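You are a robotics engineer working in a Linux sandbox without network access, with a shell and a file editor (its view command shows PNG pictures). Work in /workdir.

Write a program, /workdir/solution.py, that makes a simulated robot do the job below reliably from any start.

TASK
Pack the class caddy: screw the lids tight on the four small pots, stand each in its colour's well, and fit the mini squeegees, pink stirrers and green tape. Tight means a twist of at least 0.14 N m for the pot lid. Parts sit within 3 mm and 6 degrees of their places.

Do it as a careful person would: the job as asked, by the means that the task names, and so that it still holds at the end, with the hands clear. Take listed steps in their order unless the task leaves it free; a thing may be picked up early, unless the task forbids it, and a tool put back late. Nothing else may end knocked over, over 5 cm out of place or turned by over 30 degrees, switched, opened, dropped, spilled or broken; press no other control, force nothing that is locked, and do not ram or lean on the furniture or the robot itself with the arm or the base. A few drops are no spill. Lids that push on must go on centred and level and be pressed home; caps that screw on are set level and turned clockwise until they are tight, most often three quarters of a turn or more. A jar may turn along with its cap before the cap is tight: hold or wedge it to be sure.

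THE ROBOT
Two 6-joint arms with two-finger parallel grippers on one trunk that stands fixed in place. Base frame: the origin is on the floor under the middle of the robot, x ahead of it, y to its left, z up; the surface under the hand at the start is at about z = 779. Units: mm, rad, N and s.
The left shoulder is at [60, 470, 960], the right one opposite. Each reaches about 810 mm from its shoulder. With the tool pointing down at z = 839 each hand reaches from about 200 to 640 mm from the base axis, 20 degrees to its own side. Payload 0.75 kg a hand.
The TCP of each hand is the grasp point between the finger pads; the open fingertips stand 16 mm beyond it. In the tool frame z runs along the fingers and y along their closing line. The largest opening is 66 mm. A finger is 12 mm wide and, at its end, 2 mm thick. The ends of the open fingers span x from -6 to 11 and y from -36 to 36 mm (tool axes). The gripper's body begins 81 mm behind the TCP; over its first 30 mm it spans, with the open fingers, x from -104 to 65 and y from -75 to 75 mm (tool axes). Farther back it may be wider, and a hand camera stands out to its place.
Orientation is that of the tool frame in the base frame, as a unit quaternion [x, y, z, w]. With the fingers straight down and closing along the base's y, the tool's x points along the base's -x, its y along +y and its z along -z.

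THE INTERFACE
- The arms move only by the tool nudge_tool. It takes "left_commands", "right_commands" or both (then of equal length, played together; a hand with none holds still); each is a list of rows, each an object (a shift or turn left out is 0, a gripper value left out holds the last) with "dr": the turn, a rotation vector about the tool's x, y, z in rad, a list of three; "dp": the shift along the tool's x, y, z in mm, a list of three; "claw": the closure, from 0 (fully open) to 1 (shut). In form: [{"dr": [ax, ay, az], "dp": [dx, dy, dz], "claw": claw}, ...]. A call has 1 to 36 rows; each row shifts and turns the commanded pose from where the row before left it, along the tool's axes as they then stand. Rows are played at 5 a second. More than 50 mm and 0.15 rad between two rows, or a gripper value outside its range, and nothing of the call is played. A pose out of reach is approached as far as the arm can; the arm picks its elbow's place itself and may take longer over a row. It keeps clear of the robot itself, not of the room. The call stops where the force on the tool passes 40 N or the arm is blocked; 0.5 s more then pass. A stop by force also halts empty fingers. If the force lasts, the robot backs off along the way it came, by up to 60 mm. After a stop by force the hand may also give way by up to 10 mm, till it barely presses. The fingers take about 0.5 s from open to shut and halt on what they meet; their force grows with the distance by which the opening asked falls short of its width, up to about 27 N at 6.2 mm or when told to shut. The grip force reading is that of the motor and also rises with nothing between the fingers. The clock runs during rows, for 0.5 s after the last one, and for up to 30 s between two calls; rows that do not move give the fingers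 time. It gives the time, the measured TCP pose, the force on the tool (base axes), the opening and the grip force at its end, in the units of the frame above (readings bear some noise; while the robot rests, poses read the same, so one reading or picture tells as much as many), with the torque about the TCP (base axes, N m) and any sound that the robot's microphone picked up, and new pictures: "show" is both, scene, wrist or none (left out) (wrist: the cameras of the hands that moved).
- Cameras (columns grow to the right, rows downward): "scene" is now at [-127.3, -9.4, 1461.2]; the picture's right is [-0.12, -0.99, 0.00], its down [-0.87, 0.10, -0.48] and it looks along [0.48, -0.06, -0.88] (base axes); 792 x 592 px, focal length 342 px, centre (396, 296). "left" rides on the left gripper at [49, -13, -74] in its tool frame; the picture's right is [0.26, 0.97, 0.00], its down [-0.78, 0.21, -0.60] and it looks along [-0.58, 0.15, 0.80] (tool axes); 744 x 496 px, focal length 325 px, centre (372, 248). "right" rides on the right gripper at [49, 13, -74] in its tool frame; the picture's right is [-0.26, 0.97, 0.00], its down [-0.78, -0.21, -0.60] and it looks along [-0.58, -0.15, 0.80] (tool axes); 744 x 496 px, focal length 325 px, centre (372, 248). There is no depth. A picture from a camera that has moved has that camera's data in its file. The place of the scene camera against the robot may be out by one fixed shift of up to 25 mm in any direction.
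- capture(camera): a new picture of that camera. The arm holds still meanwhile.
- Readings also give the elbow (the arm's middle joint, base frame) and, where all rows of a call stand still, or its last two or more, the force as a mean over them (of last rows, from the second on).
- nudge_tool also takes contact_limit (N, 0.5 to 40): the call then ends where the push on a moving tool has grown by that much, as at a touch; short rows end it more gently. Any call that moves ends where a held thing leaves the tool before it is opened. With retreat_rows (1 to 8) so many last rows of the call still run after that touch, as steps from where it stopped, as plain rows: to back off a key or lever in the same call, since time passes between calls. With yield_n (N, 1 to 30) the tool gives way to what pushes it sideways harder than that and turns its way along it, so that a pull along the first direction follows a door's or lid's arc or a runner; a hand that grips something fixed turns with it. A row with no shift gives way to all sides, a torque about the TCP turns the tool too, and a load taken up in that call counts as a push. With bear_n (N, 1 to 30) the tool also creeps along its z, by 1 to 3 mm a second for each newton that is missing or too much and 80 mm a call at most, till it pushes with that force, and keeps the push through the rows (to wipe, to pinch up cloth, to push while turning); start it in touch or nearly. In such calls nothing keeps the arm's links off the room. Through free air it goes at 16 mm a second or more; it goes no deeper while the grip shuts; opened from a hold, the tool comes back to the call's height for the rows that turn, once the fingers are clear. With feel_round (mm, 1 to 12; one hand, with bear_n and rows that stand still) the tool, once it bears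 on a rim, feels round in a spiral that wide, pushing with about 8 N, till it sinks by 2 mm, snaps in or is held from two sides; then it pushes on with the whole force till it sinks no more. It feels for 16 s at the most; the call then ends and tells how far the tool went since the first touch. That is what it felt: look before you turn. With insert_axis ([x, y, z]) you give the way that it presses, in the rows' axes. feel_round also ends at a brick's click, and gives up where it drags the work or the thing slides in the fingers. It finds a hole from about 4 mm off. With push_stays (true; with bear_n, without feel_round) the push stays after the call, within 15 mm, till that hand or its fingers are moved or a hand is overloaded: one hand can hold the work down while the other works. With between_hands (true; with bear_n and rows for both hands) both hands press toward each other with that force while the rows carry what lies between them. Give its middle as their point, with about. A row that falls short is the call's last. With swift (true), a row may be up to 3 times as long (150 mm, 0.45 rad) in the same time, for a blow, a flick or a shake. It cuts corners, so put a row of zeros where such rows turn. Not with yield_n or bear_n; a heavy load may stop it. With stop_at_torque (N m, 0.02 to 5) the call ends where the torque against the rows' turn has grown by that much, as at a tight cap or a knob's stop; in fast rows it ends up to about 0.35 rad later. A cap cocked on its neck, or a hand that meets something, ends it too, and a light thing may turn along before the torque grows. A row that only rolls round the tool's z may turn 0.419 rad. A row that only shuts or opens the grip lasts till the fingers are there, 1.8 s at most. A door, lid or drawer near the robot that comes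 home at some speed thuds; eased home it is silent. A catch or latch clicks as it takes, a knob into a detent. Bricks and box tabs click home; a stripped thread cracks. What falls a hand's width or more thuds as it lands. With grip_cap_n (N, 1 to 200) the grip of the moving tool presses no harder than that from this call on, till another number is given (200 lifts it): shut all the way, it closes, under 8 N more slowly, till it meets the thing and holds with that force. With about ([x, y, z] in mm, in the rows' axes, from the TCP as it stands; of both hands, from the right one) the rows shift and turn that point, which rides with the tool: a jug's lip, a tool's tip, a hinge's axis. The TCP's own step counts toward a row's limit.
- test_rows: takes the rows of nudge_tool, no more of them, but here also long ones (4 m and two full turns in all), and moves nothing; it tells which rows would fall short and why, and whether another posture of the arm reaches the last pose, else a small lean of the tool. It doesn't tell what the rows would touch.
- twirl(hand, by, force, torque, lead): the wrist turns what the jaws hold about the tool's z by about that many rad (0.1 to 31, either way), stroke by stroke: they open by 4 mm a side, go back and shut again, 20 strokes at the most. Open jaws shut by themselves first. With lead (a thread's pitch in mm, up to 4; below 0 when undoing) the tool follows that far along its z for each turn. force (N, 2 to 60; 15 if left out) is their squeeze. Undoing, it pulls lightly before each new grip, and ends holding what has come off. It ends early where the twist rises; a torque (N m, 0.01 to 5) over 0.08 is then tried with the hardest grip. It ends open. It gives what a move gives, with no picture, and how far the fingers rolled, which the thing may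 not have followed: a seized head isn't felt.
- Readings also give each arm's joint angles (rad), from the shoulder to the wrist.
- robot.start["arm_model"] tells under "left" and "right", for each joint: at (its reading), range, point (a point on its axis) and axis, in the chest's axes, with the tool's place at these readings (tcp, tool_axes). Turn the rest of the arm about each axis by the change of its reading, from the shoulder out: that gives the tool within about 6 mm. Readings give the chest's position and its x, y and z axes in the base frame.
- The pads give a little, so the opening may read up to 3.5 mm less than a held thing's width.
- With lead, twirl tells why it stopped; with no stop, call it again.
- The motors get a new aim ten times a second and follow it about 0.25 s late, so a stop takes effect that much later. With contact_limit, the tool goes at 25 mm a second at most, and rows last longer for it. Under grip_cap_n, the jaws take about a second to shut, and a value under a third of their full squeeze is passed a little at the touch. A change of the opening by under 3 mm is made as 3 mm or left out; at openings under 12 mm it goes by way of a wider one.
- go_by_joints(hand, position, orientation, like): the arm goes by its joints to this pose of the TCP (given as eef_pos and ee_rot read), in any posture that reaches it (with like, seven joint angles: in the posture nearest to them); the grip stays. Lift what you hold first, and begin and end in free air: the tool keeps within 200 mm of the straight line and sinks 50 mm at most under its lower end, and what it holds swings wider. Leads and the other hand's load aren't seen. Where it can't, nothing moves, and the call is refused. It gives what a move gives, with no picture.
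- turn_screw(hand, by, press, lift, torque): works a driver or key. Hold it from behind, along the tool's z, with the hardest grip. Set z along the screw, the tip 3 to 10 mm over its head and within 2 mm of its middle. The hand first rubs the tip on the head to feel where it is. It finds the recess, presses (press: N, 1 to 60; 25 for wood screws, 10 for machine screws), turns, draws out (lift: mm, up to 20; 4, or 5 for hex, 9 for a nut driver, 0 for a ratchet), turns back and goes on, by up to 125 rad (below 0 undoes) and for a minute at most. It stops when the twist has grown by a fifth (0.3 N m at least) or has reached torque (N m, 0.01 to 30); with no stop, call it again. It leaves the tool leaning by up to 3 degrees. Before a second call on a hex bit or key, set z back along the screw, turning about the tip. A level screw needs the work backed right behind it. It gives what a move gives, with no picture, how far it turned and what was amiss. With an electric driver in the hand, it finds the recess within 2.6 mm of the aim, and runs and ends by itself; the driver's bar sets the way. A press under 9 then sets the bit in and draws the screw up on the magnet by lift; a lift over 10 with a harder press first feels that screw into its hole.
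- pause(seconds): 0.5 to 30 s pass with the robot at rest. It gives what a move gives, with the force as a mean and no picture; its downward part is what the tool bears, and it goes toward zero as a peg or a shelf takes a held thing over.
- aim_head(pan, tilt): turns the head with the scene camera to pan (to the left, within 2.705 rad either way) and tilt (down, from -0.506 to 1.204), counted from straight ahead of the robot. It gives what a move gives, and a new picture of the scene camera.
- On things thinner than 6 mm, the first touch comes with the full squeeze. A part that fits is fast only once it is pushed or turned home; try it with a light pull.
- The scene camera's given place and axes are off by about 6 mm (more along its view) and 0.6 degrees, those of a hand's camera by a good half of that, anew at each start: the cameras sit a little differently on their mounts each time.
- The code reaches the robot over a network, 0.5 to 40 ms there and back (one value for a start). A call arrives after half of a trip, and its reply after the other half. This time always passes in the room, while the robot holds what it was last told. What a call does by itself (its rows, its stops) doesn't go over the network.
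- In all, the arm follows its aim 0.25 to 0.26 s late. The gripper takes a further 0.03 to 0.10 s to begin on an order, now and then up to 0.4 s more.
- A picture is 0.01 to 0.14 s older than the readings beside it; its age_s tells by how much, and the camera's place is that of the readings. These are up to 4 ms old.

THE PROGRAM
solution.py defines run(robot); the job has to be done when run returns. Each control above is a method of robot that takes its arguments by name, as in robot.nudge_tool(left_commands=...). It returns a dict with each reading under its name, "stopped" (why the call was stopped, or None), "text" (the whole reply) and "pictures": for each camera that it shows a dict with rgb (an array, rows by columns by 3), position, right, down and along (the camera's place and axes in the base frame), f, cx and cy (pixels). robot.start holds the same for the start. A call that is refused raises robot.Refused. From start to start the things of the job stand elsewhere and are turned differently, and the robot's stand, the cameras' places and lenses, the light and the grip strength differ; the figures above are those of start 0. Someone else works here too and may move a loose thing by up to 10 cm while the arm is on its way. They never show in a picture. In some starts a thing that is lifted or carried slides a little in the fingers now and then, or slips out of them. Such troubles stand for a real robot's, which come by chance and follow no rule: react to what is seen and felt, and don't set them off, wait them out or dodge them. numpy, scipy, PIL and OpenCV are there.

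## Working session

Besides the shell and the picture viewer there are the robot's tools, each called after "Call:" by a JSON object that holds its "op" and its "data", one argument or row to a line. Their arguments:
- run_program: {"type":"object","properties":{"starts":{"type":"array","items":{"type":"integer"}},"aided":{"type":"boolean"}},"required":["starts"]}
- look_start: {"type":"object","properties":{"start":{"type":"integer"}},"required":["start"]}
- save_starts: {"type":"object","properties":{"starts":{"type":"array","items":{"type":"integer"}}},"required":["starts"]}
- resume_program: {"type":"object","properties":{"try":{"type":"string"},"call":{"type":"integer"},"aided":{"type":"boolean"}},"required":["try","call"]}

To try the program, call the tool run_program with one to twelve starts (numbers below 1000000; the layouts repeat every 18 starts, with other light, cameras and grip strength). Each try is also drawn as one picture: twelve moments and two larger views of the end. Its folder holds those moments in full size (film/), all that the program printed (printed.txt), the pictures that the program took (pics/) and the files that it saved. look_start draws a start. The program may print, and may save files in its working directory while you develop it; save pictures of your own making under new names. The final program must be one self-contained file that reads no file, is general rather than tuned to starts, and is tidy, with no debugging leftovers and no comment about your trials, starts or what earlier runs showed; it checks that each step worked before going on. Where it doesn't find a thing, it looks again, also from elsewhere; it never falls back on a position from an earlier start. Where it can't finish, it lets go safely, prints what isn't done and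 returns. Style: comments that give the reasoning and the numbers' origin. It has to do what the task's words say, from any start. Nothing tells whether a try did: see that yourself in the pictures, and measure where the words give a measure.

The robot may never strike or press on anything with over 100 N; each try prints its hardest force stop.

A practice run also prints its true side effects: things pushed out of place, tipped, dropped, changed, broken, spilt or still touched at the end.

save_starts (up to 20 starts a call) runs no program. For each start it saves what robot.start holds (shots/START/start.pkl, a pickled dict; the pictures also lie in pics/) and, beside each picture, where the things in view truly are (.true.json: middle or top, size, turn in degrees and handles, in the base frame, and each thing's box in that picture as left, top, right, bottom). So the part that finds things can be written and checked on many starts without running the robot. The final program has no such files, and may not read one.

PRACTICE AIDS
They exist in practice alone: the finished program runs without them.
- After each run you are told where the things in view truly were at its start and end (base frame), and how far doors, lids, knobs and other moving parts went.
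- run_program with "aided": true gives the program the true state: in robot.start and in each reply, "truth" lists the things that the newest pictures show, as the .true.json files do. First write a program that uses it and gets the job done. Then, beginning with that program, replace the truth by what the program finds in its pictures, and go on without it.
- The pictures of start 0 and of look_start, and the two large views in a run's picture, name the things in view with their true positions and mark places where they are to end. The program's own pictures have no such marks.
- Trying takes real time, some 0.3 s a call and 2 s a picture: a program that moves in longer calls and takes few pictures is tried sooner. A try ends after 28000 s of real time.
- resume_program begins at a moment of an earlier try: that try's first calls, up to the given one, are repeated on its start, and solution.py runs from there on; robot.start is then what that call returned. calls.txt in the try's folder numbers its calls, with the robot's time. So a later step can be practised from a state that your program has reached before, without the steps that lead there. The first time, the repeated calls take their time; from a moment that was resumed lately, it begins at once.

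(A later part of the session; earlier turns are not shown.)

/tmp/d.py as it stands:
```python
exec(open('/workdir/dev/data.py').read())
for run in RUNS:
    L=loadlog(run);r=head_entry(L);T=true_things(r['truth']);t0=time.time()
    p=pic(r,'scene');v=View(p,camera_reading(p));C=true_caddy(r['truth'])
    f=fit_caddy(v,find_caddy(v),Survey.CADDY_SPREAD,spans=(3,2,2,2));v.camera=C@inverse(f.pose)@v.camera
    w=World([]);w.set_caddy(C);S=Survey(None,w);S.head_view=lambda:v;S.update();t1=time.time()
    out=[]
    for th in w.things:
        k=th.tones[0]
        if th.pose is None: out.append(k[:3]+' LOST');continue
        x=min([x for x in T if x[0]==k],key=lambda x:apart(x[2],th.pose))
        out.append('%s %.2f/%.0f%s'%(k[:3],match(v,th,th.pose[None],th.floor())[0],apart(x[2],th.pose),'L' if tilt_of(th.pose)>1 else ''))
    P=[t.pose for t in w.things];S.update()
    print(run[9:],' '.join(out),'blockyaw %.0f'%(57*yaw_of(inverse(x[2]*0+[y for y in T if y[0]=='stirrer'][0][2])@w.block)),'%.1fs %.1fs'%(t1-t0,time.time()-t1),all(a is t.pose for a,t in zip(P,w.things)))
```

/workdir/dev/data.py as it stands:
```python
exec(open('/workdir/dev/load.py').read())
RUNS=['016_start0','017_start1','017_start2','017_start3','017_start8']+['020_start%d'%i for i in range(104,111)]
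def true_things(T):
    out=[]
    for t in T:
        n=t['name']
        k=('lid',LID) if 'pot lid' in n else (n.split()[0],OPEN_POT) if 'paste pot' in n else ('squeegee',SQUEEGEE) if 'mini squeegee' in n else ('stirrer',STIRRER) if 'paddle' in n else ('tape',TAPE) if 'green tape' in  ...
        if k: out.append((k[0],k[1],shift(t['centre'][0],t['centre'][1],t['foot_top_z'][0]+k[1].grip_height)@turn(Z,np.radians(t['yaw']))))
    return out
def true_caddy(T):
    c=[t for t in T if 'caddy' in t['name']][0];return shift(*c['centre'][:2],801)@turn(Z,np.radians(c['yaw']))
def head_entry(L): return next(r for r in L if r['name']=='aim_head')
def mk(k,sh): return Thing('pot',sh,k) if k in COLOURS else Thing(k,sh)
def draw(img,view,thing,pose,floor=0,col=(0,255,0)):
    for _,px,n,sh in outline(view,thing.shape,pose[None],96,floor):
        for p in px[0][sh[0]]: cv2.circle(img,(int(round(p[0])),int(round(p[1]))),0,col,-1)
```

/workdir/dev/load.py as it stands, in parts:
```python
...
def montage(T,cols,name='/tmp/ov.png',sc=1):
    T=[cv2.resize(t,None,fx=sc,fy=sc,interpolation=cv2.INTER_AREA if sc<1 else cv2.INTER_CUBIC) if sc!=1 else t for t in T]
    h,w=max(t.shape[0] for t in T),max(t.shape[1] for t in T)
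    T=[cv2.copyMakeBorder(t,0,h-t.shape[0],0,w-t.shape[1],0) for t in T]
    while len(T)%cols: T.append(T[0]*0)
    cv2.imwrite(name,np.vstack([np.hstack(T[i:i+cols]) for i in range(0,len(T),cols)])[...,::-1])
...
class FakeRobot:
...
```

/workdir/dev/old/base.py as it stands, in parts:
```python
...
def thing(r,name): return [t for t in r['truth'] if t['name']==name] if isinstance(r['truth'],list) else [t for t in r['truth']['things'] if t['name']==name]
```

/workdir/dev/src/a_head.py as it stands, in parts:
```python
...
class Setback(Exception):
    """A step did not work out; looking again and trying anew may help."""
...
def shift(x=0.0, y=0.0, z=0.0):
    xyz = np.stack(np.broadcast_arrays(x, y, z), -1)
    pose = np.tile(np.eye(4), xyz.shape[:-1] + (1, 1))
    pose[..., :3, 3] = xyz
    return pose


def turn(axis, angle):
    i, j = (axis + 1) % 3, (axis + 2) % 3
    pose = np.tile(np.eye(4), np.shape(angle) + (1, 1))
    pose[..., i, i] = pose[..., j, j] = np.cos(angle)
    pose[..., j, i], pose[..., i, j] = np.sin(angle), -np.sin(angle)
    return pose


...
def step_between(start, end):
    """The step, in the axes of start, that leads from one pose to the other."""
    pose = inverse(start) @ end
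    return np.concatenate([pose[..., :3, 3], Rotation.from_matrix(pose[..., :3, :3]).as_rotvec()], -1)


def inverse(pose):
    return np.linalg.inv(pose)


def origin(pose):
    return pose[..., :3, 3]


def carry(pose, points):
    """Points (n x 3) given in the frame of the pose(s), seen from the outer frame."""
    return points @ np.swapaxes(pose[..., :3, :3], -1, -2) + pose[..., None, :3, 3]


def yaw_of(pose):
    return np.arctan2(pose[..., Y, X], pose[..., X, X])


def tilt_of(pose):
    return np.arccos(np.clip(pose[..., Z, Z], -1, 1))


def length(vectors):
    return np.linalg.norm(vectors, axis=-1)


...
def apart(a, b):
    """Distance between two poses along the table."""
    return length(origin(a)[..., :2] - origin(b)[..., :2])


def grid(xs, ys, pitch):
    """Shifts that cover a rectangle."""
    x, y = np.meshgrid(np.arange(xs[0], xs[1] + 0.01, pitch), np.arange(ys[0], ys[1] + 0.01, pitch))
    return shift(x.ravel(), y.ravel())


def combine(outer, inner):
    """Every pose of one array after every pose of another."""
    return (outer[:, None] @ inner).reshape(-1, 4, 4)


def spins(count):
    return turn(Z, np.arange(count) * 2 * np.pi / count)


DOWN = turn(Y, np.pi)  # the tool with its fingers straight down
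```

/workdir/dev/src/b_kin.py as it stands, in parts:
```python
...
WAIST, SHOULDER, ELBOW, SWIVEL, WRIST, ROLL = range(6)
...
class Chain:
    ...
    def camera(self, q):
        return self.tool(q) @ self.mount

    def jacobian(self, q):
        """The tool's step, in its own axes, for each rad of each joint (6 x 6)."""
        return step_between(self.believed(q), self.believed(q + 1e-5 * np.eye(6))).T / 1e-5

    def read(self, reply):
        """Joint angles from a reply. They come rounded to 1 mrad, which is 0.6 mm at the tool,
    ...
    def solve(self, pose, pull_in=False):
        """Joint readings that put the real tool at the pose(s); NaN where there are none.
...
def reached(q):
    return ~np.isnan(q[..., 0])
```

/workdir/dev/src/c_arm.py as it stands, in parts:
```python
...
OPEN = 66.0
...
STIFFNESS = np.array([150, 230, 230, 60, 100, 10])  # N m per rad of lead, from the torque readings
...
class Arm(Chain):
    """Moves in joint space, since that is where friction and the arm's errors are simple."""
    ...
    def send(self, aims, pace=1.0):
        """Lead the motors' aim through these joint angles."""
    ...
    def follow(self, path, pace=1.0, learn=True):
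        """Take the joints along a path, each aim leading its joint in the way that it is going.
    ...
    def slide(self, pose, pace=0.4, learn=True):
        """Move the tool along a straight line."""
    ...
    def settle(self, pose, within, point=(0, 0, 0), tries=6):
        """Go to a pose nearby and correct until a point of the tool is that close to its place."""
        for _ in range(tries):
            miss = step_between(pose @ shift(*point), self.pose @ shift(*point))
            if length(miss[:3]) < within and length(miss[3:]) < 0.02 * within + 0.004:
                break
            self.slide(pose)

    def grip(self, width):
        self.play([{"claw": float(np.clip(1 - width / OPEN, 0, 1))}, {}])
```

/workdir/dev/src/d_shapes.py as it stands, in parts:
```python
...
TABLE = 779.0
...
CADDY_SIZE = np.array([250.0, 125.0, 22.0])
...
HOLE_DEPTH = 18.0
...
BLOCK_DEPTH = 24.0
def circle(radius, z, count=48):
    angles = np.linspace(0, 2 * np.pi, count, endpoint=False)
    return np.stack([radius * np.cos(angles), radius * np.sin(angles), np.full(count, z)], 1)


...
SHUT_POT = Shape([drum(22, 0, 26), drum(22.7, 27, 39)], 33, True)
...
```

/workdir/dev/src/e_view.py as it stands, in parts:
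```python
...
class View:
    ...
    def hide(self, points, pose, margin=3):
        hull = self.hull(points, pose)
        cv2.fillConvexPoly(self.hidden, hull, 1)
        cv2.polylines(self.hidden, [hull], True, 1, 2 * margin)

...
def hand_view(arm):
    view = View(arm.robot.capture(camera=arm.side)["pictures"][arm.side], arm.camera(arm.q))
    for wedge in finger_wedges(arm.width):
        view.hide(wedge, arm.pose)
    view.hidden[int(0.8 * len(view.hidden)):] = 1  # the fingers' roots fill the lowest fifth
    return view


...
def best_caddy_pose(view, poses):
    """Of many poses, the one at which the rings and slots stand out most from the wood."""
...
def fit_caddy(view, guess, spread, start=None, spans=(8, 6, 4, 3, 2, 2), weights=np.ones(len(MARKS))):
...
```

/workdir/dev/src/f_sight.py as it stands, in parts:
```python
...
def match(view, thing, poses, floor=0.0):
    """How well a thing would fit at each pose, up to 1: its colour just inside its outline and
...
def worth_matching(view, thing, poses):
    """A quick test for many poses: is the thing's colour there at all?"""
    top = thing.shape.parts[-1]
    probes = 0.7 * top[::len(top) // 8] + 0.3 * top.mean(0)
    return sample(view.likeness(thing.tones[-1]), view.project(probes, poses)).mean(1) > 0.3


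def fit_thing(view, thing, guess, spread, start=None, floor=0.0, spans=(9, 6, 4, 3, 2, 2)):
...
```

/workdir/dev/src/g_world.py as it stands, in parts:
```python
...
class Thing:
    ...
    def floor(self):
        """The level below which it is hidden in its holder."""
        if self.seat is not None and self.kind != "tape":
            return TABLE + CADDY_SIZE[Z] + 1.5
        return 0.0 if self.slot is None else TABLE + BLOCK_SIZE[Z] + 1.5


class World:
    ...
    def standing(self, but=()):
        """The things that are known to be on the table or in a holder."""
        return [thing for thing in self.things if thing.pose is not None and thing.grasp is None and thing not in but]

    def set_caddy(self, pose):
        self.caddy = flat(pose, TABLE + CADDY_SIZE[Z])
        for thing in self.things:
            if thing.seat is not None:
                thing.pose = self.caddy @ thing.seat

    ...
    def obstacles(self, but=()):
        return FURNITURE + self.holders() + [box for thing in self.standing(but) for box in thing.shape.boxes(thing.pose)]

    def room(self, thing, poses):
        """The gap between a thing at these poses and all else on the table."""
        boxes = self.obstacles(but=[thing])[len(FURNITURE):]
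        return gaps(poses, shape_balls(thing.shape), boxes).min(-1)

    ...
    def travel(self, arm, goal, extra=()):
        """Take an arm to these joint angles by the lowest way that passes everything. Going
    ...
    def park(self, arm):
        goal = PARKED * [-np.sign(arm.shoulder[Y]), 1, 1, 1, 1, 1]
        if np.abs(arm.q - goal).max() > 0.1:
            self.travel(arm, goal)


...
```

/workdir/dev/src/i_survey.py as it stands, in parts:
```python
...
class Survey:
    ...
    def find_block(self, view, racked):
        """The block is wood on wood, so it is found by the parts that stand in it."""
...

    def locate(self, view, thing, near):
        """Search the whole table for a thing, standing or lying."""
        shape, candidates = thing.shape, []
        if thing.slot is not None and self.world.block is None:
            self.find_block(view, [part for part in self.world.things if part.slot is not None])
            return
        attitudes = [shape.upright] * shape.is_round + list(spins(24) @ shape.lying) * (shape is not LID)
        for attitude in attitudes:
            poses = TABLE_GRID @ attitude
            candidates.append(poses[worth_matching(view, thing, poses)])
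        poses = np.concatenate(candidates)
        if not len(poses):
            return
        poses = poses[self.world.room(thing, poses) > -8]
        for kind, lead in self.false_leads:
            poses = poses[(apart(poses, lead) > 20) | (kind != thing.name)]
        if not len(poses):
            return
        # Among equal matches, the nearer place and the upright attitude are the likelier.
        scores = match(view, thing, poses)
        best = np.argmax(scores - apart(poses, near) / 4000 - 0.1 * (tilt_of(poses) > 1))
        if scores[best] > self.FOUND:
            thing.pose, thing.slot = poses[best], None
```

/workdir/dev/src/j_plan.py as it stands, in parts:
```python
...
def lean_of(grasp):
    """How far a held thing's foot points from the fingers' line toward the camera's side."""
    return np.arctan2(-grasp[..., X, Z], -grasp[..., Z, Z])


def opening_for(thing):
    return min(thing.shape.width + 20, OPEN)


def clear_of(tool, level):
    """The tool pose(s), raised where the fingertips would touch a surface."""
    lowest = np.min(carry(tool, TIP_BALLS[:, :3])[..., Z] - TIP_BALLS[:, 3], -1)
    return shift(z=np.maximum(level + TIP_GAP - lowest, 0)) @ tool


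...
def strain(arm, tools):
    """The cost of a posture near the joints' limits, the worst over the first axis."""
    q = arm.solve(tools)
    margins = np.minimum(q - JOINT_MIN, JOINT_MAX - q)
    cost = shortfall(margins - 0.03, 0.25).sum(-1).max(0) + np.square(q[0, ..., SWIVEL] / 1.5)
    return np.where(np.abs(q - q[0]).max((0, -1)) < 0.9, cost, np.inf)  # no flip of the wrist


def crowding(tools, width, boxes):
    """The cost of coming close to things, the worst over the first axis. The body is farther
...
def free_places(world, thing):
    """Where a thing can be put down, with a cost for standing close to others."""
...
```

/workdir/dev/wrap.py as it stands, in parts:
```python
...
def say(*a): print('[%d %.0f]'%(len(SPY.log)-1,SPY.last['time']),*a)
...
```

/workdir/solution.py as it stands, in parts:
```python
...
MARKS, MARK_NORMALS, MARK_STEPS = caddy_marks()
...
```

```bash
cd /workdir; python3 - <<'E'
p='/workdir/dev/src/i_survey.py';s=open(p).read()
a=s.index('    def locate(')
s=s[:a]+'''    def locate(self, view, thing, near):
        """Search the whole table for a thing. From afar a round one looks alike standing or lying,
        so that is left to the close look before it is gripped."""
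        if thing.slot is not None and self.world.block is None:
            self.find_block(view, [part for part in self.world.things if part.slot is not None])
            return
        attitudes = [thing.shape.upright] if thing.shape.is_round else spins(24) @ thing.shape.lying
        poses = np.concatenate([each[worth_matching(view, thing, each)] for each in (TABLE_GRID @ a for a in attitudes)])
        for name, lead in self.false_leads:
            poses = poses[(apart(poses, lead) > 20) | (name != thing.name)]
        if len(poses):
            scores = match(view, thing, poses)
            poses, scores = poses[scores > self.FOUND], scores[scores > self.FOUND]
        if len(poses):
            free = self.world.room(thing, poses) > -8
            if free.any():  # of equal matches, the nearer is the likelier
                thing.pose = poses[free][np.argmax((scores - apart(poses, near) / 4000)[free])]
                thing.slot = None
'''
open(p,'w').write(s)
E
python3 /tmp/d.py | cut -c1-220
cat > /tmp/e.py <<'E'
exec(open('/workdir/dev/data.py').read())
def world_for(n):
    st=pickle.load(open('/workdir/shots/%d/start.pkl'%n,'rb'))
    TR={}
    for f in glob.glob('/workdir/shots/%d/pics/*.true.json'%n):
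        d=json.load(open(f));d=d if isinstance(d,list) else d.get('things',d)
        for t in d: TR[t['name'],tuple(t['centre'])]=t
    TR=list(TR.values());T=true_things(TR)
    w=World([Arm(FakeRobot(st),s) for s in('left','right')]);w.set_caddy(true_caddy(TR))
    for t in w.things:
        x=next((x for x in T if x[0]==t.tones[0]),None)
        if x: T=[y for y in T if y is not x];t.pose=x[2]
    b=[t for t in TR if 'block' in t['name']][0];w.block=shift(*b['centre'][:2],808)@turn(Z,np.radians(b['yaw']))
    w.area=Delaunay(np.vstack([carry(t.pose, circle(22, 0))[:, :2] for t in w.standing()]+[carry(w.caddy, MARKS)[:, :2]]))
    return w
if __name__=='__main__':
  for n in range(18):
    w=world_for(n);print(n,len(w.standing()),end='; ')
E
python3 /tmp/e.py
```

```text
0 red 0.62/4 yel 0.54/5 whi 0.61/4 blu 0.64/3 lid 0.89/2 lid 0.78/4 lid 0.79/5 lid 0.41/1 squ 0.33/4 squ 0.31/4 sti 0.61/4 sti 0.52/4 tap 0.84/2 blockyaw -0 2.5s 0.1s True
1 red 0.42/2 yel 0.68/4 whi 0.54/6 blu 0.52/4 lid 0.89/2 lid 0.87/1 lid 0.81/1 lid 0.81/3 squ 0.48/1 squ 0.34/2 sti 0.69/1 sti 0.63/1 tap 0.94/5 blockyaw -1 2.3s 0.0s True
2 red 0.55/4 yel 0.51/4 whi 0.58/4 blu 0.53/2 lid 0.92/3 lid 0.87/1 lid 0.78/1 lid 0.58/1 squ 0.50/1 squ 0.48/1 sti 0.61/1 sti 0.57/1 tap 0.89/3 blockyaw -0 2.1s 0.0s True
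3 red 0.50/5 yel 0.72/2 whi 0.63/4 blu 0.63/6 lid 0.92/2 lid 0.87/4 lid 0.73/4 lid 0.70/3 squ 0.42/2 squ 0.34/2 sti 0.79/0 sti 0.73/1 tap 0.92/4 blockyaw -2 2.1s 0.0s True
8 red 0.47/1 yel 0.64/4 whi 0.52/2 blu 0.50/2 lid 0.81/1 lid 0.83/6 lid 0.60/3 lid 0.65/6 squ 0.24/3 squ 0.42/0 sti 0.67/5 sti 0.57/4 tap 0.86/6 blockyaw 4 1.8s 0.0s True
104 red 0.50/1 yel 0.52/2 whi 0.66/3 blu 0.68/4 lid 0.92/2 lid 0.94/1 lid 0.80/3 lid 0.65/2 squ 0.34/4 squ 0.32/3 sti 0.62/5 sti 0.59/4 tap 0.92/4 blockyaw 1 2.2s 0.1s True
105 red 0.46/2 yel 0.70/3 whi 0.62/3 blu 0.60/4 lid 0.94/2 lid 0.80/2 lid 0.79/4 lid 0.77/4 squ 0.42/2 squ 0.30/2 sti 0.75/1 sti 0.67/1 tap 0.95/2 blockyaw -1 2.1s 0.0s True
106 red 0.51/2 yel 0.72/2 whi 0.58/3 blu 0.58/3 lid 0.94/1 lid 0.94/1 lid 0.89/1 lid 0.87/2 squ 0.47/3 squ 0.36/2 sti 0.77/4 sti 0.83/4 tap 0.93/4 blockyaw 1 2.3s 0.0s True
107 red 0.49/1 yel 0.72/6 whi 0.43/6 blu 0.70/5 lid 0.94/1 lid 0.93/1 lid 0.76/2 lid 0.56/6 squ 0.47/3 squ 0.48/3 sti 0.73/1 sti 0.71/2 tap 0.91/2 blockyaw 3 2.2s 0.1s True
108 red 0.60/4 yel 0.55/5 whi 0.62/4 blu 0.69/7 lid 0.91/2 lid 0.86/4 lid 0.78/2 lid 0.43/1 squ 0.47/4 squ 0.44/4 sti 0.66/4 sti 0.57/4 tap 0.88/2 blockyaw -0 2.3s 0.0s True
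109 red 0.41/2 yel 0.67/8 whi 0.52/5 blu 0.58/4 lid 0.92/2 lid 0.79/3 lid 0.73/1 lid 0.70/1 squ 0.40/1 squ 0.22/2 sti 0.75/1 sti 0.64/1 tap 0.90/5 blockyaw -1 2.3s 0.1s True
110 red 0.58/4 yel 0.47/2 whi 0.63/2 blu 0.53/2 lid 0.93/1 lid 0.86/1 lid 0.83/1 lid 0.63/1 squ 0.43/1 squ 0.34/1 sti 0.61/1 sti 0.56/1 tap 0.94/3 blockyaw -0 2.2s 0.1s True
0 13; 1 13; 2 13; 3 13; 4 13; 5 13; 6 13; 7 13; 8 13; 9 13; 10 13; 11 13; 12 13; 13 13; 14 13; 15 13; 16 13; 17 13; 
```

```bash
cd /workdir; ls runs/013_start0/pics runs/014_start0/pics | tr '\n' ' '; cat > /tmp/a.py <<'E'
exec(open('/workdir/dev/load.py').read())
F=sorted(glob.glob('/workdir/runs/012_start0/pics/*left*.png'))[-4:]+sorted(glob.glob('/workdir/runs/014_start0/pics/*right*.png'))[-2:]
print(F)
montage([cv2.imread(f)[...,::-1] for f in F],3,sc=0.75)
E
python3 /tmp/a.py
```

```text
runs/013_start0/pics: 000_left.json 000_left.png 000_right.json 000_right.png 000_scene.json 000_scene.png 013_left.json 013_left.png 014_left.json 014_left.png 027_left.json 027_left.png 031_left.json 031_left.png 032_left.json 032_left.png 034_left.json 034_left.png 037_left.json 037_left.png 043_left.json 043_left.png 044_left.json 044_left.png 045_left.json 045_left.png 047_left.json 047_left.png 048_left.json 048_left.png 049_left.json 049_left.png 050_left.json 050_left.png 052_left.json 052_left.png 053_left.json 053_left.png 054_left.json 054_left.png 055_left.json 055_left.png 057_left.json 057_left.png 058_left.json 058_left.png 059_left.json 059_left.png 060_left.json 060_left.png 062_left.json 062_left.png 063_left.json 063_left.png 064_left.json 064_left.png 065_left.json 065_left.png 067_left.json 067_left.png 068_left.json 068_left.png 069_left.json 069_left.png 070_left.json 070_left.png 072_left.json 072_left.png 073_left.json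 073_left.png 074_left.json 074_left.png 075_left.json 075_left.png 077_left.json 077_left.png 078_left.json 078_left.png 079_left.json 079_left.png 082_left.json 082_left.png 083_left.json 083_left.png  runs/014_start0/pics: 000_left.json 000_left.png 000_right.json 000_right.png 000_scene.json 000_scene.png 011_right.json 011_right.png 012_right.json 012_right.png 018_right.json 018_right.png 022_left.json 022_left.png 037_left.json 037_left.png 053_left.json 053_left.png 069_left.json 069_left.png 086_left.json 086_left.png 104_left.json 104_left.png 106_right.json 106_right.png 109_left.json 109_left.png 126_right.json 126_right.png 130_right.json 130_right.png 134_right.json 134_right.png 138_left.json 138_left.png ['/workdir/runs/012_start0/pics/057_left.png', '/workdir/runs/012_start0/pics/058_left.png', '/workdir/runs/012_start0/pics/061_left.png', '/workdir/runs/012_start0/pics/062_left.png', '/workdir/runs/014_start0/pics/130_right.png', '/workdir/runs/014_start0/pics/134_right.png']
```

View /tmp/ov.png

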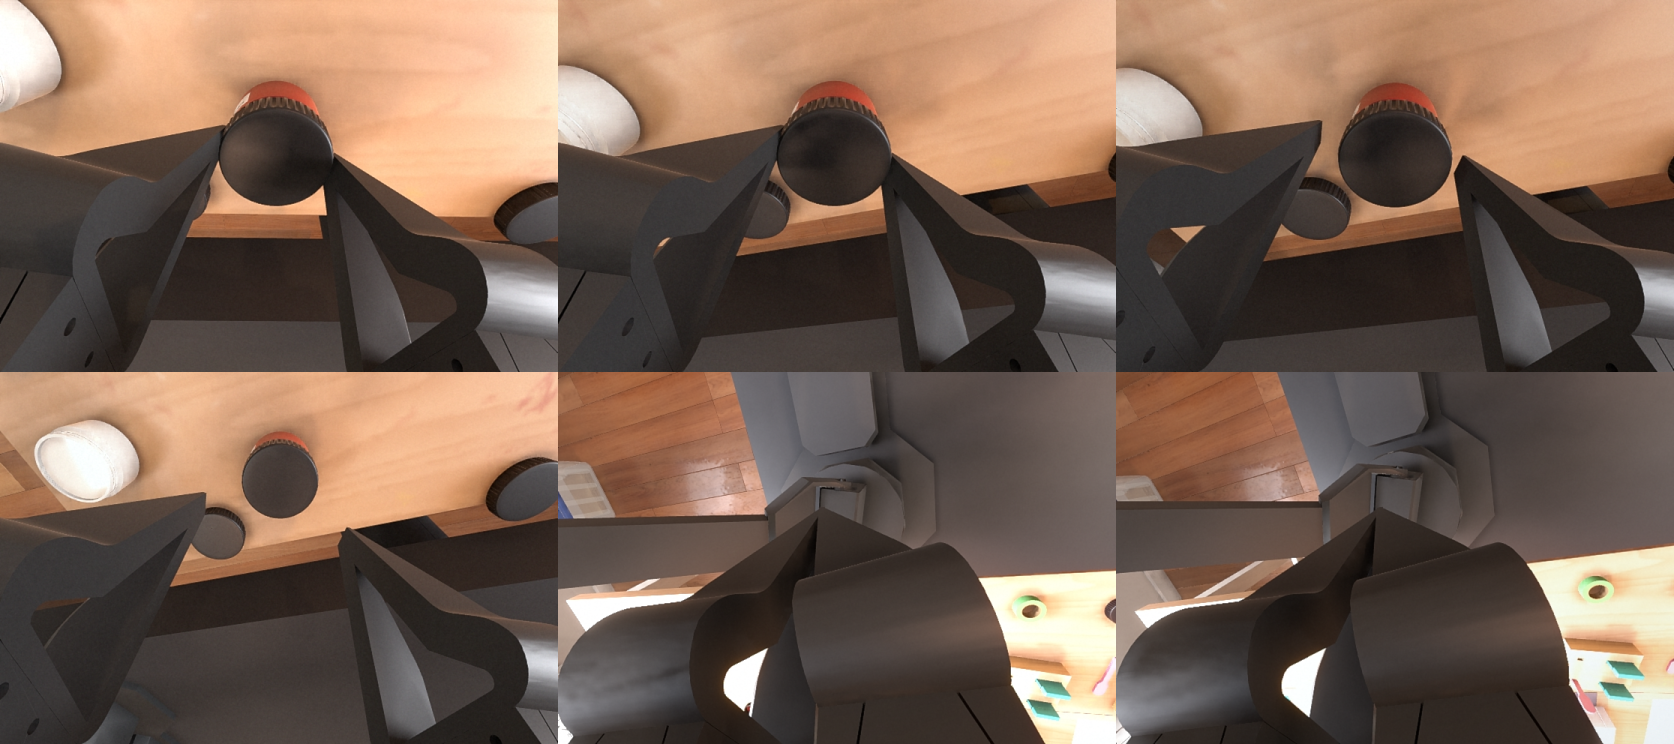

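```bash
cd /workdir; cat > dev/src/k_hands.py <<'E'


# ---------------------------------------------------------------------------------------------
# Handling things
# ---------------------------------------------------------------------------------------------

# How far a thing may be from where it is expected, as a step in its own axes.
SPREAD_UPRIGHT = [10, 10, 0.7, 0.005, 0.005, 0.01]
SPREAD_IN_HOLDER = [10, 10, 0.7, 0.04, 0.02, 0.06]
SPREAD_LYING = [10, 0.7, 10, 0.01, 0.3, 0.01]
SPREAD_HELD = [0.4, 2.5, 2.5, 0.06, 0.012, 0.012]  # the pads leave it three ways to slide
GOOD_FIT = 0.4  # the share of an outline that must lie on edges; labels and glare take the rest


def best_fit(view, thing, tries, spread, floor=0.0):
    """Fit a thing, beginning at the best of many poses; None if it is not there."""
    tries = tries[worth_matching(view, thing, tries)] if len(tries) > 1000 else tries
    if not len(tries):
        return None
    fit = fit_thing(view, thing, tries[np.argmax(match(view, thing, tries, floor))], spread, floor=floor)
    return fit if fit.support > GOOD_FIT and match(view, thing, fit.pose[None], floor)[0] > 0.15 else None


class Hands:
    def __init__(self, world, survey):
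        self.world, self.survey = world, survey

    def sight(self, view, thing):
        """Find a standing thing in a close view, to a part of a mm, and tell how it stands."""
        shape, pose, eye = thing.shape, thing.pose, origin(view.camera)
        for other in self.world.standing(but=[thing]):
            if length(origin(other.pose) - eye) < length(origin(pose) - eye):
                view.hide(other.shape.points, other.pose)
        nearby, middle = grid((-24, 24), (-24, 24), 3), shape.points.mean(0)
        if thing.slot is not None:
            guesses = [(combine(nearby, pose @ turn(Z, np.array([-0.15, 0, 0.15]))), SPREAD_IN_HOLDER)]
        else:
            there = nearby @ shift(*carry(pose, middle[None])[0, :2]) @ turn(Z, yaw_of(pose))
            lying = spins(24) @ shift(*-carry(shape.lying, middle[None])[0, :2]) @ shape.lying
            same_way = np.abs(yaw_of(lying)) < np.pi / 2
            guesses = ([(there @ shape.upright, SPREAD_UPRIGHT), (combine(there, lying), SPREAD_LYING)] if shape.is_round
                       else [(combine(there, lying[way]), SPREAD_LYING) for way in (same_way, ~same_way)])
        fits = [fit for tries, spread in guesses if (fit := best_fit(view, thing, tries, spread, thing.floor()))]
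        if not fits:
            self.survey.false_leads.append((thing.name, pose))
            thing.pose = None
            raise Setback(f"the {thing.name} is not where it was seen")
        thing.pose = max(fits, key=lambda fit: fit.support - 0.1 * (shape.is_round and tilt_of(fit.pose) > 1)).pose

    def check_hold(self, arm):
        if abs(arm.width - arm.load.shape.width + 1.2) > 3:  # the pads give by about 1.2 mm
            raise Setback(f"the {arm.load.name} is not in the {arm.side} hand")

    def sight_load(self, view, arm):
        """Measure how the thing sits in the fingers, since it may have slid."""
        thing = arm.load
        self.check_hold(arm)
        guess = arm.pose @ thing.grasp
        fit = fit_thing(view, thing, guess, SPREAD_HELD)
        if fit.support < 0.75:
            slides = turn(Y, np.pi / 2) @ grid((-12, 12), (-12, 12), 2) @ turn(Y, -np.pi / 2)
            tries = guess @ combine(slides, turn(X, np.linspace(-0.6, 0.6, 25)))
            slid = best_fit(view, thing, tries, SPREAD_HELD)
            fit = slid if slid and slid.count > 1.2 * fit.count else fit
        if fit.support > GOOD_FIT:
            thing.grasp = inverse(arm.pose) @ fit.pose
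        view.hide(thing.shape.points, arm.pose @ thing.grasp)

    def pick(self, arm, thing, tool):
        """Grip a thing and lift it clear. False if it stands otherwise than the plan has it."""
        world, planned = self.world, thing.pose
        world.park(world.other(arm))
        arm.grip(opening_for(thing))
        world.travel(arm, arm.solve(tool @ shift(z=-LOOK_BACK)))
        self.sight(hand_view(arm), thing)
        change = step_between(planned, thing.pose)
        if length(change[:3]) > 8 or length(change[3:]) > 0.15:
            return False
        # The tool takes over the thing's place and heading; a tilt of the fit is mostly error.
        tool = thing.pose @ inverse(planned) @ tool
        tool = clear_of(tool, max(TABLE, thing.shape.foot(thing.pose)) - 0.01)
        arm.slide(tool @ shift(z=-18))
        arm.settle(tool @ shift(z=-18), 1.5)
        arm.slide(tool, learn=False)
        if step_between(arm.pose, tool)[Z] > 3.5:
            raise Setback(f"the fingers met something on their way to the {thing.name}")
        arm.settle(tool, 1.0, tries=3)
        arm.grip(thing.shape.width - 5 if thing is world.tape else 0)  # the tape's card core may give
        grasp = inverse(arm.pose) @ thing.pose
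        square = shift(grasp[X, 3], 0, grasp[Z, 3]) @ turn(Y, lean_of(grasp)) @ UPRIGHT
        if abs(arm.width - thing.shape.width + 1.2) > 3:
            raise Setback(f"the {arm.side} hand missed the {thing.name}")
        rise = 15 + (BLOCK_DEPTH if thing.slot is not None else HOLE_DEPTH if thing.seat is not None else 0)
        arm.load, thing.grasp, thing.slot, thing.seat = thing, square, None, None
        arm.slide(shift(z=rise) @ arm.pose)
        self.check_hold(arm)
        self.survey.false_leads = [lead for lead in self.survey.false_leads if lead[0] != thing.name]
        return True

    def let_go(self, arm):
        """Open a little, so as not to push the neighbours, and draw back along the fingers."""
        thing = arm.load
        thing.pose = arm.pose @ thing.grasp
        arm.grip(min(thing.shape.width + 9, OPEN))
        arm.load = thing.grasp = None
        arm.slide(arm.pose @ shift(z=-LOOK_BACK))

    def put_down(self, arm, pose):
        thing, world = arm.load, self.world
        world.travel(arm, arm.solve(shift(z=20) @ pose @ inverse(thing.grasp)))
        self.sight_load(hand_view(arm), arm)
        tool = clear_of(pose @ inverse(thing.grasp), TABLE)
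        arm.slide(shift(z=5) @ tool)
        arm.settle(shift(z=5) @ tool, 1.5)
        arm.slide(tool, learn=False)
        self.let_go(arm)
        thing.pose = shift(*(origin(thing.pose) - origin(pose))[:2]) @ pose

    def bring(self, thing, goal, level, preference):
        """Get a thing into a hand that can take it to the goal. Gives the last leg of its way."""
        for _ in range(12):
            leg = Leg(self.world, thing, goal, level, preference)
            if thing.grasp is None:
                self.pick(leg.arm, thing, leg.pick)
            elif leg.is_last:
                return leg
            else:
                self.put_down(leg.arm, leg.pose)
        raise Setback(f"the {thing.name} would not sit right in a hand")
E
cat > dev/src/l_pack.py <<'E'


# ---------------------------------------------------------------------------------------------
# Fitting things into the caddy
# ---------------------------------------------------------------------------------------------

HOVER = 3.0  # the last look is taken with the thing this far over its hole


def tip_in_sight(arm, grasp):
    """A thin part whose foot leans away from the camera is hidden by its own head."""
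    return 10.0 * (lean_of(grasp) < -0.2)


def any_grip(arm, grasp):
    return 0.0


class Packer:
    def __init__(self, hands):
        self.hands, self.world = hands, hands.world

    def sight_caddy(self, view, caddy, seat):
        """The caddy as this view has it. Marks near the seat count most, so that what is wrong
        with the arm's calibration is the same for the seat and for the thing above it."""
        for thing in self.world.standing():
            view.hide(thing.shape.points, thing.pose)
        weights = 0.2 + 1 / (1 + np.square(length(MARKS[:, :2] - origin(seat)[:2]) / 25))
        spread = [4, 4, 0.8, 0.004, 0.004, 0.02]
        start = best_caddy_pose(view, caddy @ grid((-8, 8), (-8, 8), 1))
        fit = fit_caddy(view, caddy, spread, start, spans=(5, 4, 3, 2, 2), weights=weights)
        if fit.support < GOOD_FIT or fit.count < 20:
            raise Setback("the caddy is not where it was seen")
        return fit.pose

    def fit(self, thing, seat, depth, clearance):
        """Take a thing to its seat, which it reaches by going down that deep."""
        world, hands = self.world, self.hands
        top = TABLE + CADDY_SIZE[Z]
        leg = hands.bring(thing, world.caddy @ seat, top, any_grip if thing.shape.is_round else tip_in_sight)
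        arm, caddy = leg.arm, world.caddy
        aimed = inverse(caddy) @ leg.pose  # the seat, turned as the arm likes it
        foot = np.array([[0, 0, -thing.shape.grip_height]])

        def tool_at(height):
            return caddy @ shift(z=height) @ aimed @ inverse(thing.grasp)

        def miss():
            return carry(inverse(caddy @ aimed) @ arm.pose @ thing.grasp, foot)[0] - foot[0]

        def look():
            view = hand_view(arm)
            hands.sight_load(view, arm)
            return self.sight_caddy(view, caddy, seat)

        world.travel(arm, arm.solve(tool_at(depth + 14)))
        caddy = look()
        for attempt in range(14):
            arm.settle(tool_at(depth + HOVER), max(clearance, 0.6), carry(thing.grasp, foot)[0])
            caddy = look()
            say('hover',miss())
            if length(miss()[:2]) > clearance + 0.8:
                continue
            arm.slide(tool_at(depth - 5), learn=False)
            say('down',miss())
            if miss()[Z] < depth - 2.5:
                break
            caddy = look()
            say('stalled',miss())
            arm.slide(shift(z=HOVER) @ arm.pose, learn=False)
        else:
            raise Setback(f"the {thing.name} would not go into its place")
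        arm.slide(tool_at(-2), learn=False)
        say('home',miss())
        world.set_caddy(caddy)
        hands.let_go(arm)
        thing.seat = seat
        thing.pose = world.caddy @ seat
E
cat > dev/src/m_lids.py <<'E'


# ---------------------------------------------------------------------------------------------
# Screwing the lids on
# ---------------------------------------------------------------------------------------------

LID_SET, LID_SEATED = 37.0, 33.0  # height of the lid's middle: set on the neck, and screwed down
STROKE = (-2.85, 2.85)  # of the wrist's roll; rising is clockwise, seen from above
PRESS = 7.0  # N, keeps the lid in its thread
TWIST = 0.28  # N m; twice what the task asks, as the reading of it is rough


class Lidder:
    """One hand sets the lid and runs it down. On the table the pot begins to turn along before
    the lid is tight, so it is then lifted by the lid and the other hand holds it for the rest."""

    def __init__(self, hands):
        self.hands, self.world = hands, hands.world

    def twisting_cost(self, arm, pot, places):
        """The cost of turning a lid all the way round, with the fingers straight down."""
        tools = shift(*origin(places)[:, :2].T, TABLE + LID_SEATED + 11) @ DOWN
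        waist = np.arctan2(*(origin(tools) - arm.shoulder)[:, [Y, X]].T)
        costs = strain(arm, turn_about(np.stack([tools, shift(z=LOOK_BACK) @ tools]), waist))
        boxes = self.world.obstacles(but=[pot])
        for i in np.flatnonzero(costs < np.inf):
            costs[i] += crowding((tools[i] @ spins(16))[:, None], 58, boxes)[0]
        return costs

    def prepare(self, pot):
        """See that the pot stands where an arm can twist its lid, and give that arm."""
        world, hands = self.world, self.hands
        for _ in range(3):
            costs = [self.twisting_cost(arm, pot, pot.pose[None])[0] for arm in world.arms]
            if min(costs) < RELAY_COST and tilt_of(pot.pose) < 0.3:
                return world.arms[np.argmin(costs)]
            places, tolls = free_places(world, pot)
            tolls += apart(places, pot.pose) / 100
            nearest = np.argsort(tolls)[:60]
            costs = np.min([self.twisting_cost(arm, pot, places[nearest]) for arm in world.arms], 0)
            leg = hands.bring(pot, places[nearest[np.argmin(costs + tolls[nearest])]], TABLE, any_grip)
            hands.put_down(leg.arm, leg.pose)
        raise Setback(f"there is no room to turn a lid on the {pot.name}")

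    def lid_for(self, pot, preference):
        """The lid that is easiest to bring."""
        costs = {}
        for lid in self.world.lids:
            try:
                if lid.pose is not None:
                    costs[lid] = Leg(self.world, lid, self.lid_pose(pot, LID_SET), TABLE, preference).cost
            except Setback:
                continue  # hemmed in for now
        if not costs:
            raise Setback("no lid is to be had")
        return min(costs, key=costs.get)

    @staticmethod
    def lid_pose(pot, height):
        return pot.pose @ shift(z=height - pot.shape.grip_height)

    def tool_over(self, arm, pot, height, grasp):
        """The tool, with its wrist wound back, that holds a lid at this height over the pot."""
        tools = self.lid_pose(pot, height) @ spins(180) @ inverse(grasp)
        rolls = np.nan_to_num(arm.solve(tools)[:, ROLL], nan=np.inf)
        return tools[np.argmin(np.abs(rolls - STROKE[0]))]

    def set_lid(self, pot):
        world, hands = self.world, self.hands
        arm = self.prepare(pot)

        def level_grip(other, grasp):
            return 0.0 if other is arm and abs(lean_of(grasp)) < 0.08 else np.inf

        lid = self.lid_for(pot, level_grip)
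        hands.bring(lid, self.lid_pose(pot, LID_SET), TABLE, level_grip)
        for _ in range(4):
            # Over the pot the lid would hide it, so it is measured from the side of the camera.
            aside = self.tool_over(arm, pot, LID_SET + 20, lid.grasp) @ shift(x=-42)
            if not reached(arm.solve(aside)):
                aside = self.tool_over(arm, pot, LID_SET + 20, lid.grasp) @ turn(Z, np.pi) @ shift(x=-42)
            world.travel(arm, arm.solve(aside))
            view, planned = hand_view(arm), pot.pose
            hands.sight_load(view, arm)
            hands.sight(view, pot)
            if apart(planned, pot.pose) > 15:
                raise Setback(f"the {pot.name} has been moved")
            world.travel(arm, arm.solve(self.tool_over(arm, pot, LID_SET + 14, lid.grasp)))
            for _ in range(2):
                arm.settle(self.tool_over(arm, pot, LID_SET + 8, lid.grasp), 0.8, origin(lid.grasp))
                arm.slide(self.tool_over(arm, pot, LID_SET - 3, lid.grasp), learn=False)
                say('set',origin(inverse(self.lid_pose(pot,LID_SET))@arm.pose@lid.grasp))
                if (arm.pose @ lid.grasp)[Z, 3] < self.lid_pose(pot, LID_SET + 2.5)[Z, 3]:
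                    return arm
                arm.slide(shift(z=6) @ arm.pose, learn=False)
        raise Setback(f"the lid would not go onto the {pot.name}")

    def roll(self, arm, angle, press=0.0, pace=1.0):
        """Roll the wrist alone, while the other joints hold their place and press along the tool."""
        aim = arm.q + arm.jacobian(arm.q)[Z] * press / 1000 / STIFFNESS
        aim[ROLL] = angle
        arm.send([aim], pace)

    def run_down(self, arm, pot):
        lid = arm.load
        before = arm.pose[Z, 3]
        self.roll(arm, STROKE[1], PRESS)
        say('stroke 1 sank',before-arm.pose[Z,3])
        self.hands.check_hold(arm)
        self.wind_back(arm)
        self.roll(arm, STROKE[1], PRESS)
        say('stroke 2 sank',before-arm.pose[Z,3])
        self.world.lids.remove(lid)
        pot.shape, pot.tones = SHUT_POT, [pot.colour, "lid"]
        arm.load, pot.grasp = pot, lid.grasp

    def wind_back(self, arm):
        """Let go of the lid, roll back for another stroke and grip it again."""
        held = arm.q.copy()
        arm.send([held])
        arm.grip(58)
        arm.follow([np.r_[held[:ROLL], STROKE[0]]])
        arm.grip(0)
        self.hands.check_hold(arm)

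    def meeting(self, arm, pot):
        """The nearest and lowest place where the other hand can grip the pot's body from the side.
        Gives the poses of both tools."""
        world, holder = self.world, self.world.other(arm)
        places = combine(grid((250, 600), (-250, 250), 50), shift(z=TABLE + SHUT_POT.grip_height + np.arange(70, 200, 20)))
        from_holder, from_arm = (np.arctan2(*(origin(places) - each.shoulder)[:, [Y, X]].T) for each in (holder, arm))
        twists = places @ turn(Z, from_arm) @ inverse(pot.grasp)
        twists = np.stack([twists, twists @ turn(Z, np.pi)])
        costs = np.min([strain(arm, each[None]) for each in twists], 0)
        # The holder's fingers lie level, its camera below, the pads 11 mm over the pot's foot.
        headings = turn(Z, from_holder[:, None] + np.linspace(-1.2, 1.2, 9))
        holds = places[:, None] @ shift(z=11 - SHUT_POT.grip_height) @ headings @ turn(Y, np.pi / 2) @ inverse(PAD)
        ways = np.stack([holds, holds @ shift(z=-70)])
        costs = (costs + apart(places, arm.pose) / 150 + (origin(places)[:, Z] - TABLE) / 30)[:, None] + strain(holder, ways)
        boxes = world.obstacles()
        for best in zip(*np.unravel_index(np.argsort(costs, None)[:300], costs.shape)):
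            twist = self.tool_over(arm, Place(places[best[0]]), 0, pot.grasp)
        raise Setback("the hands cannot meet")
E
echo
```

```text
(no output)
```

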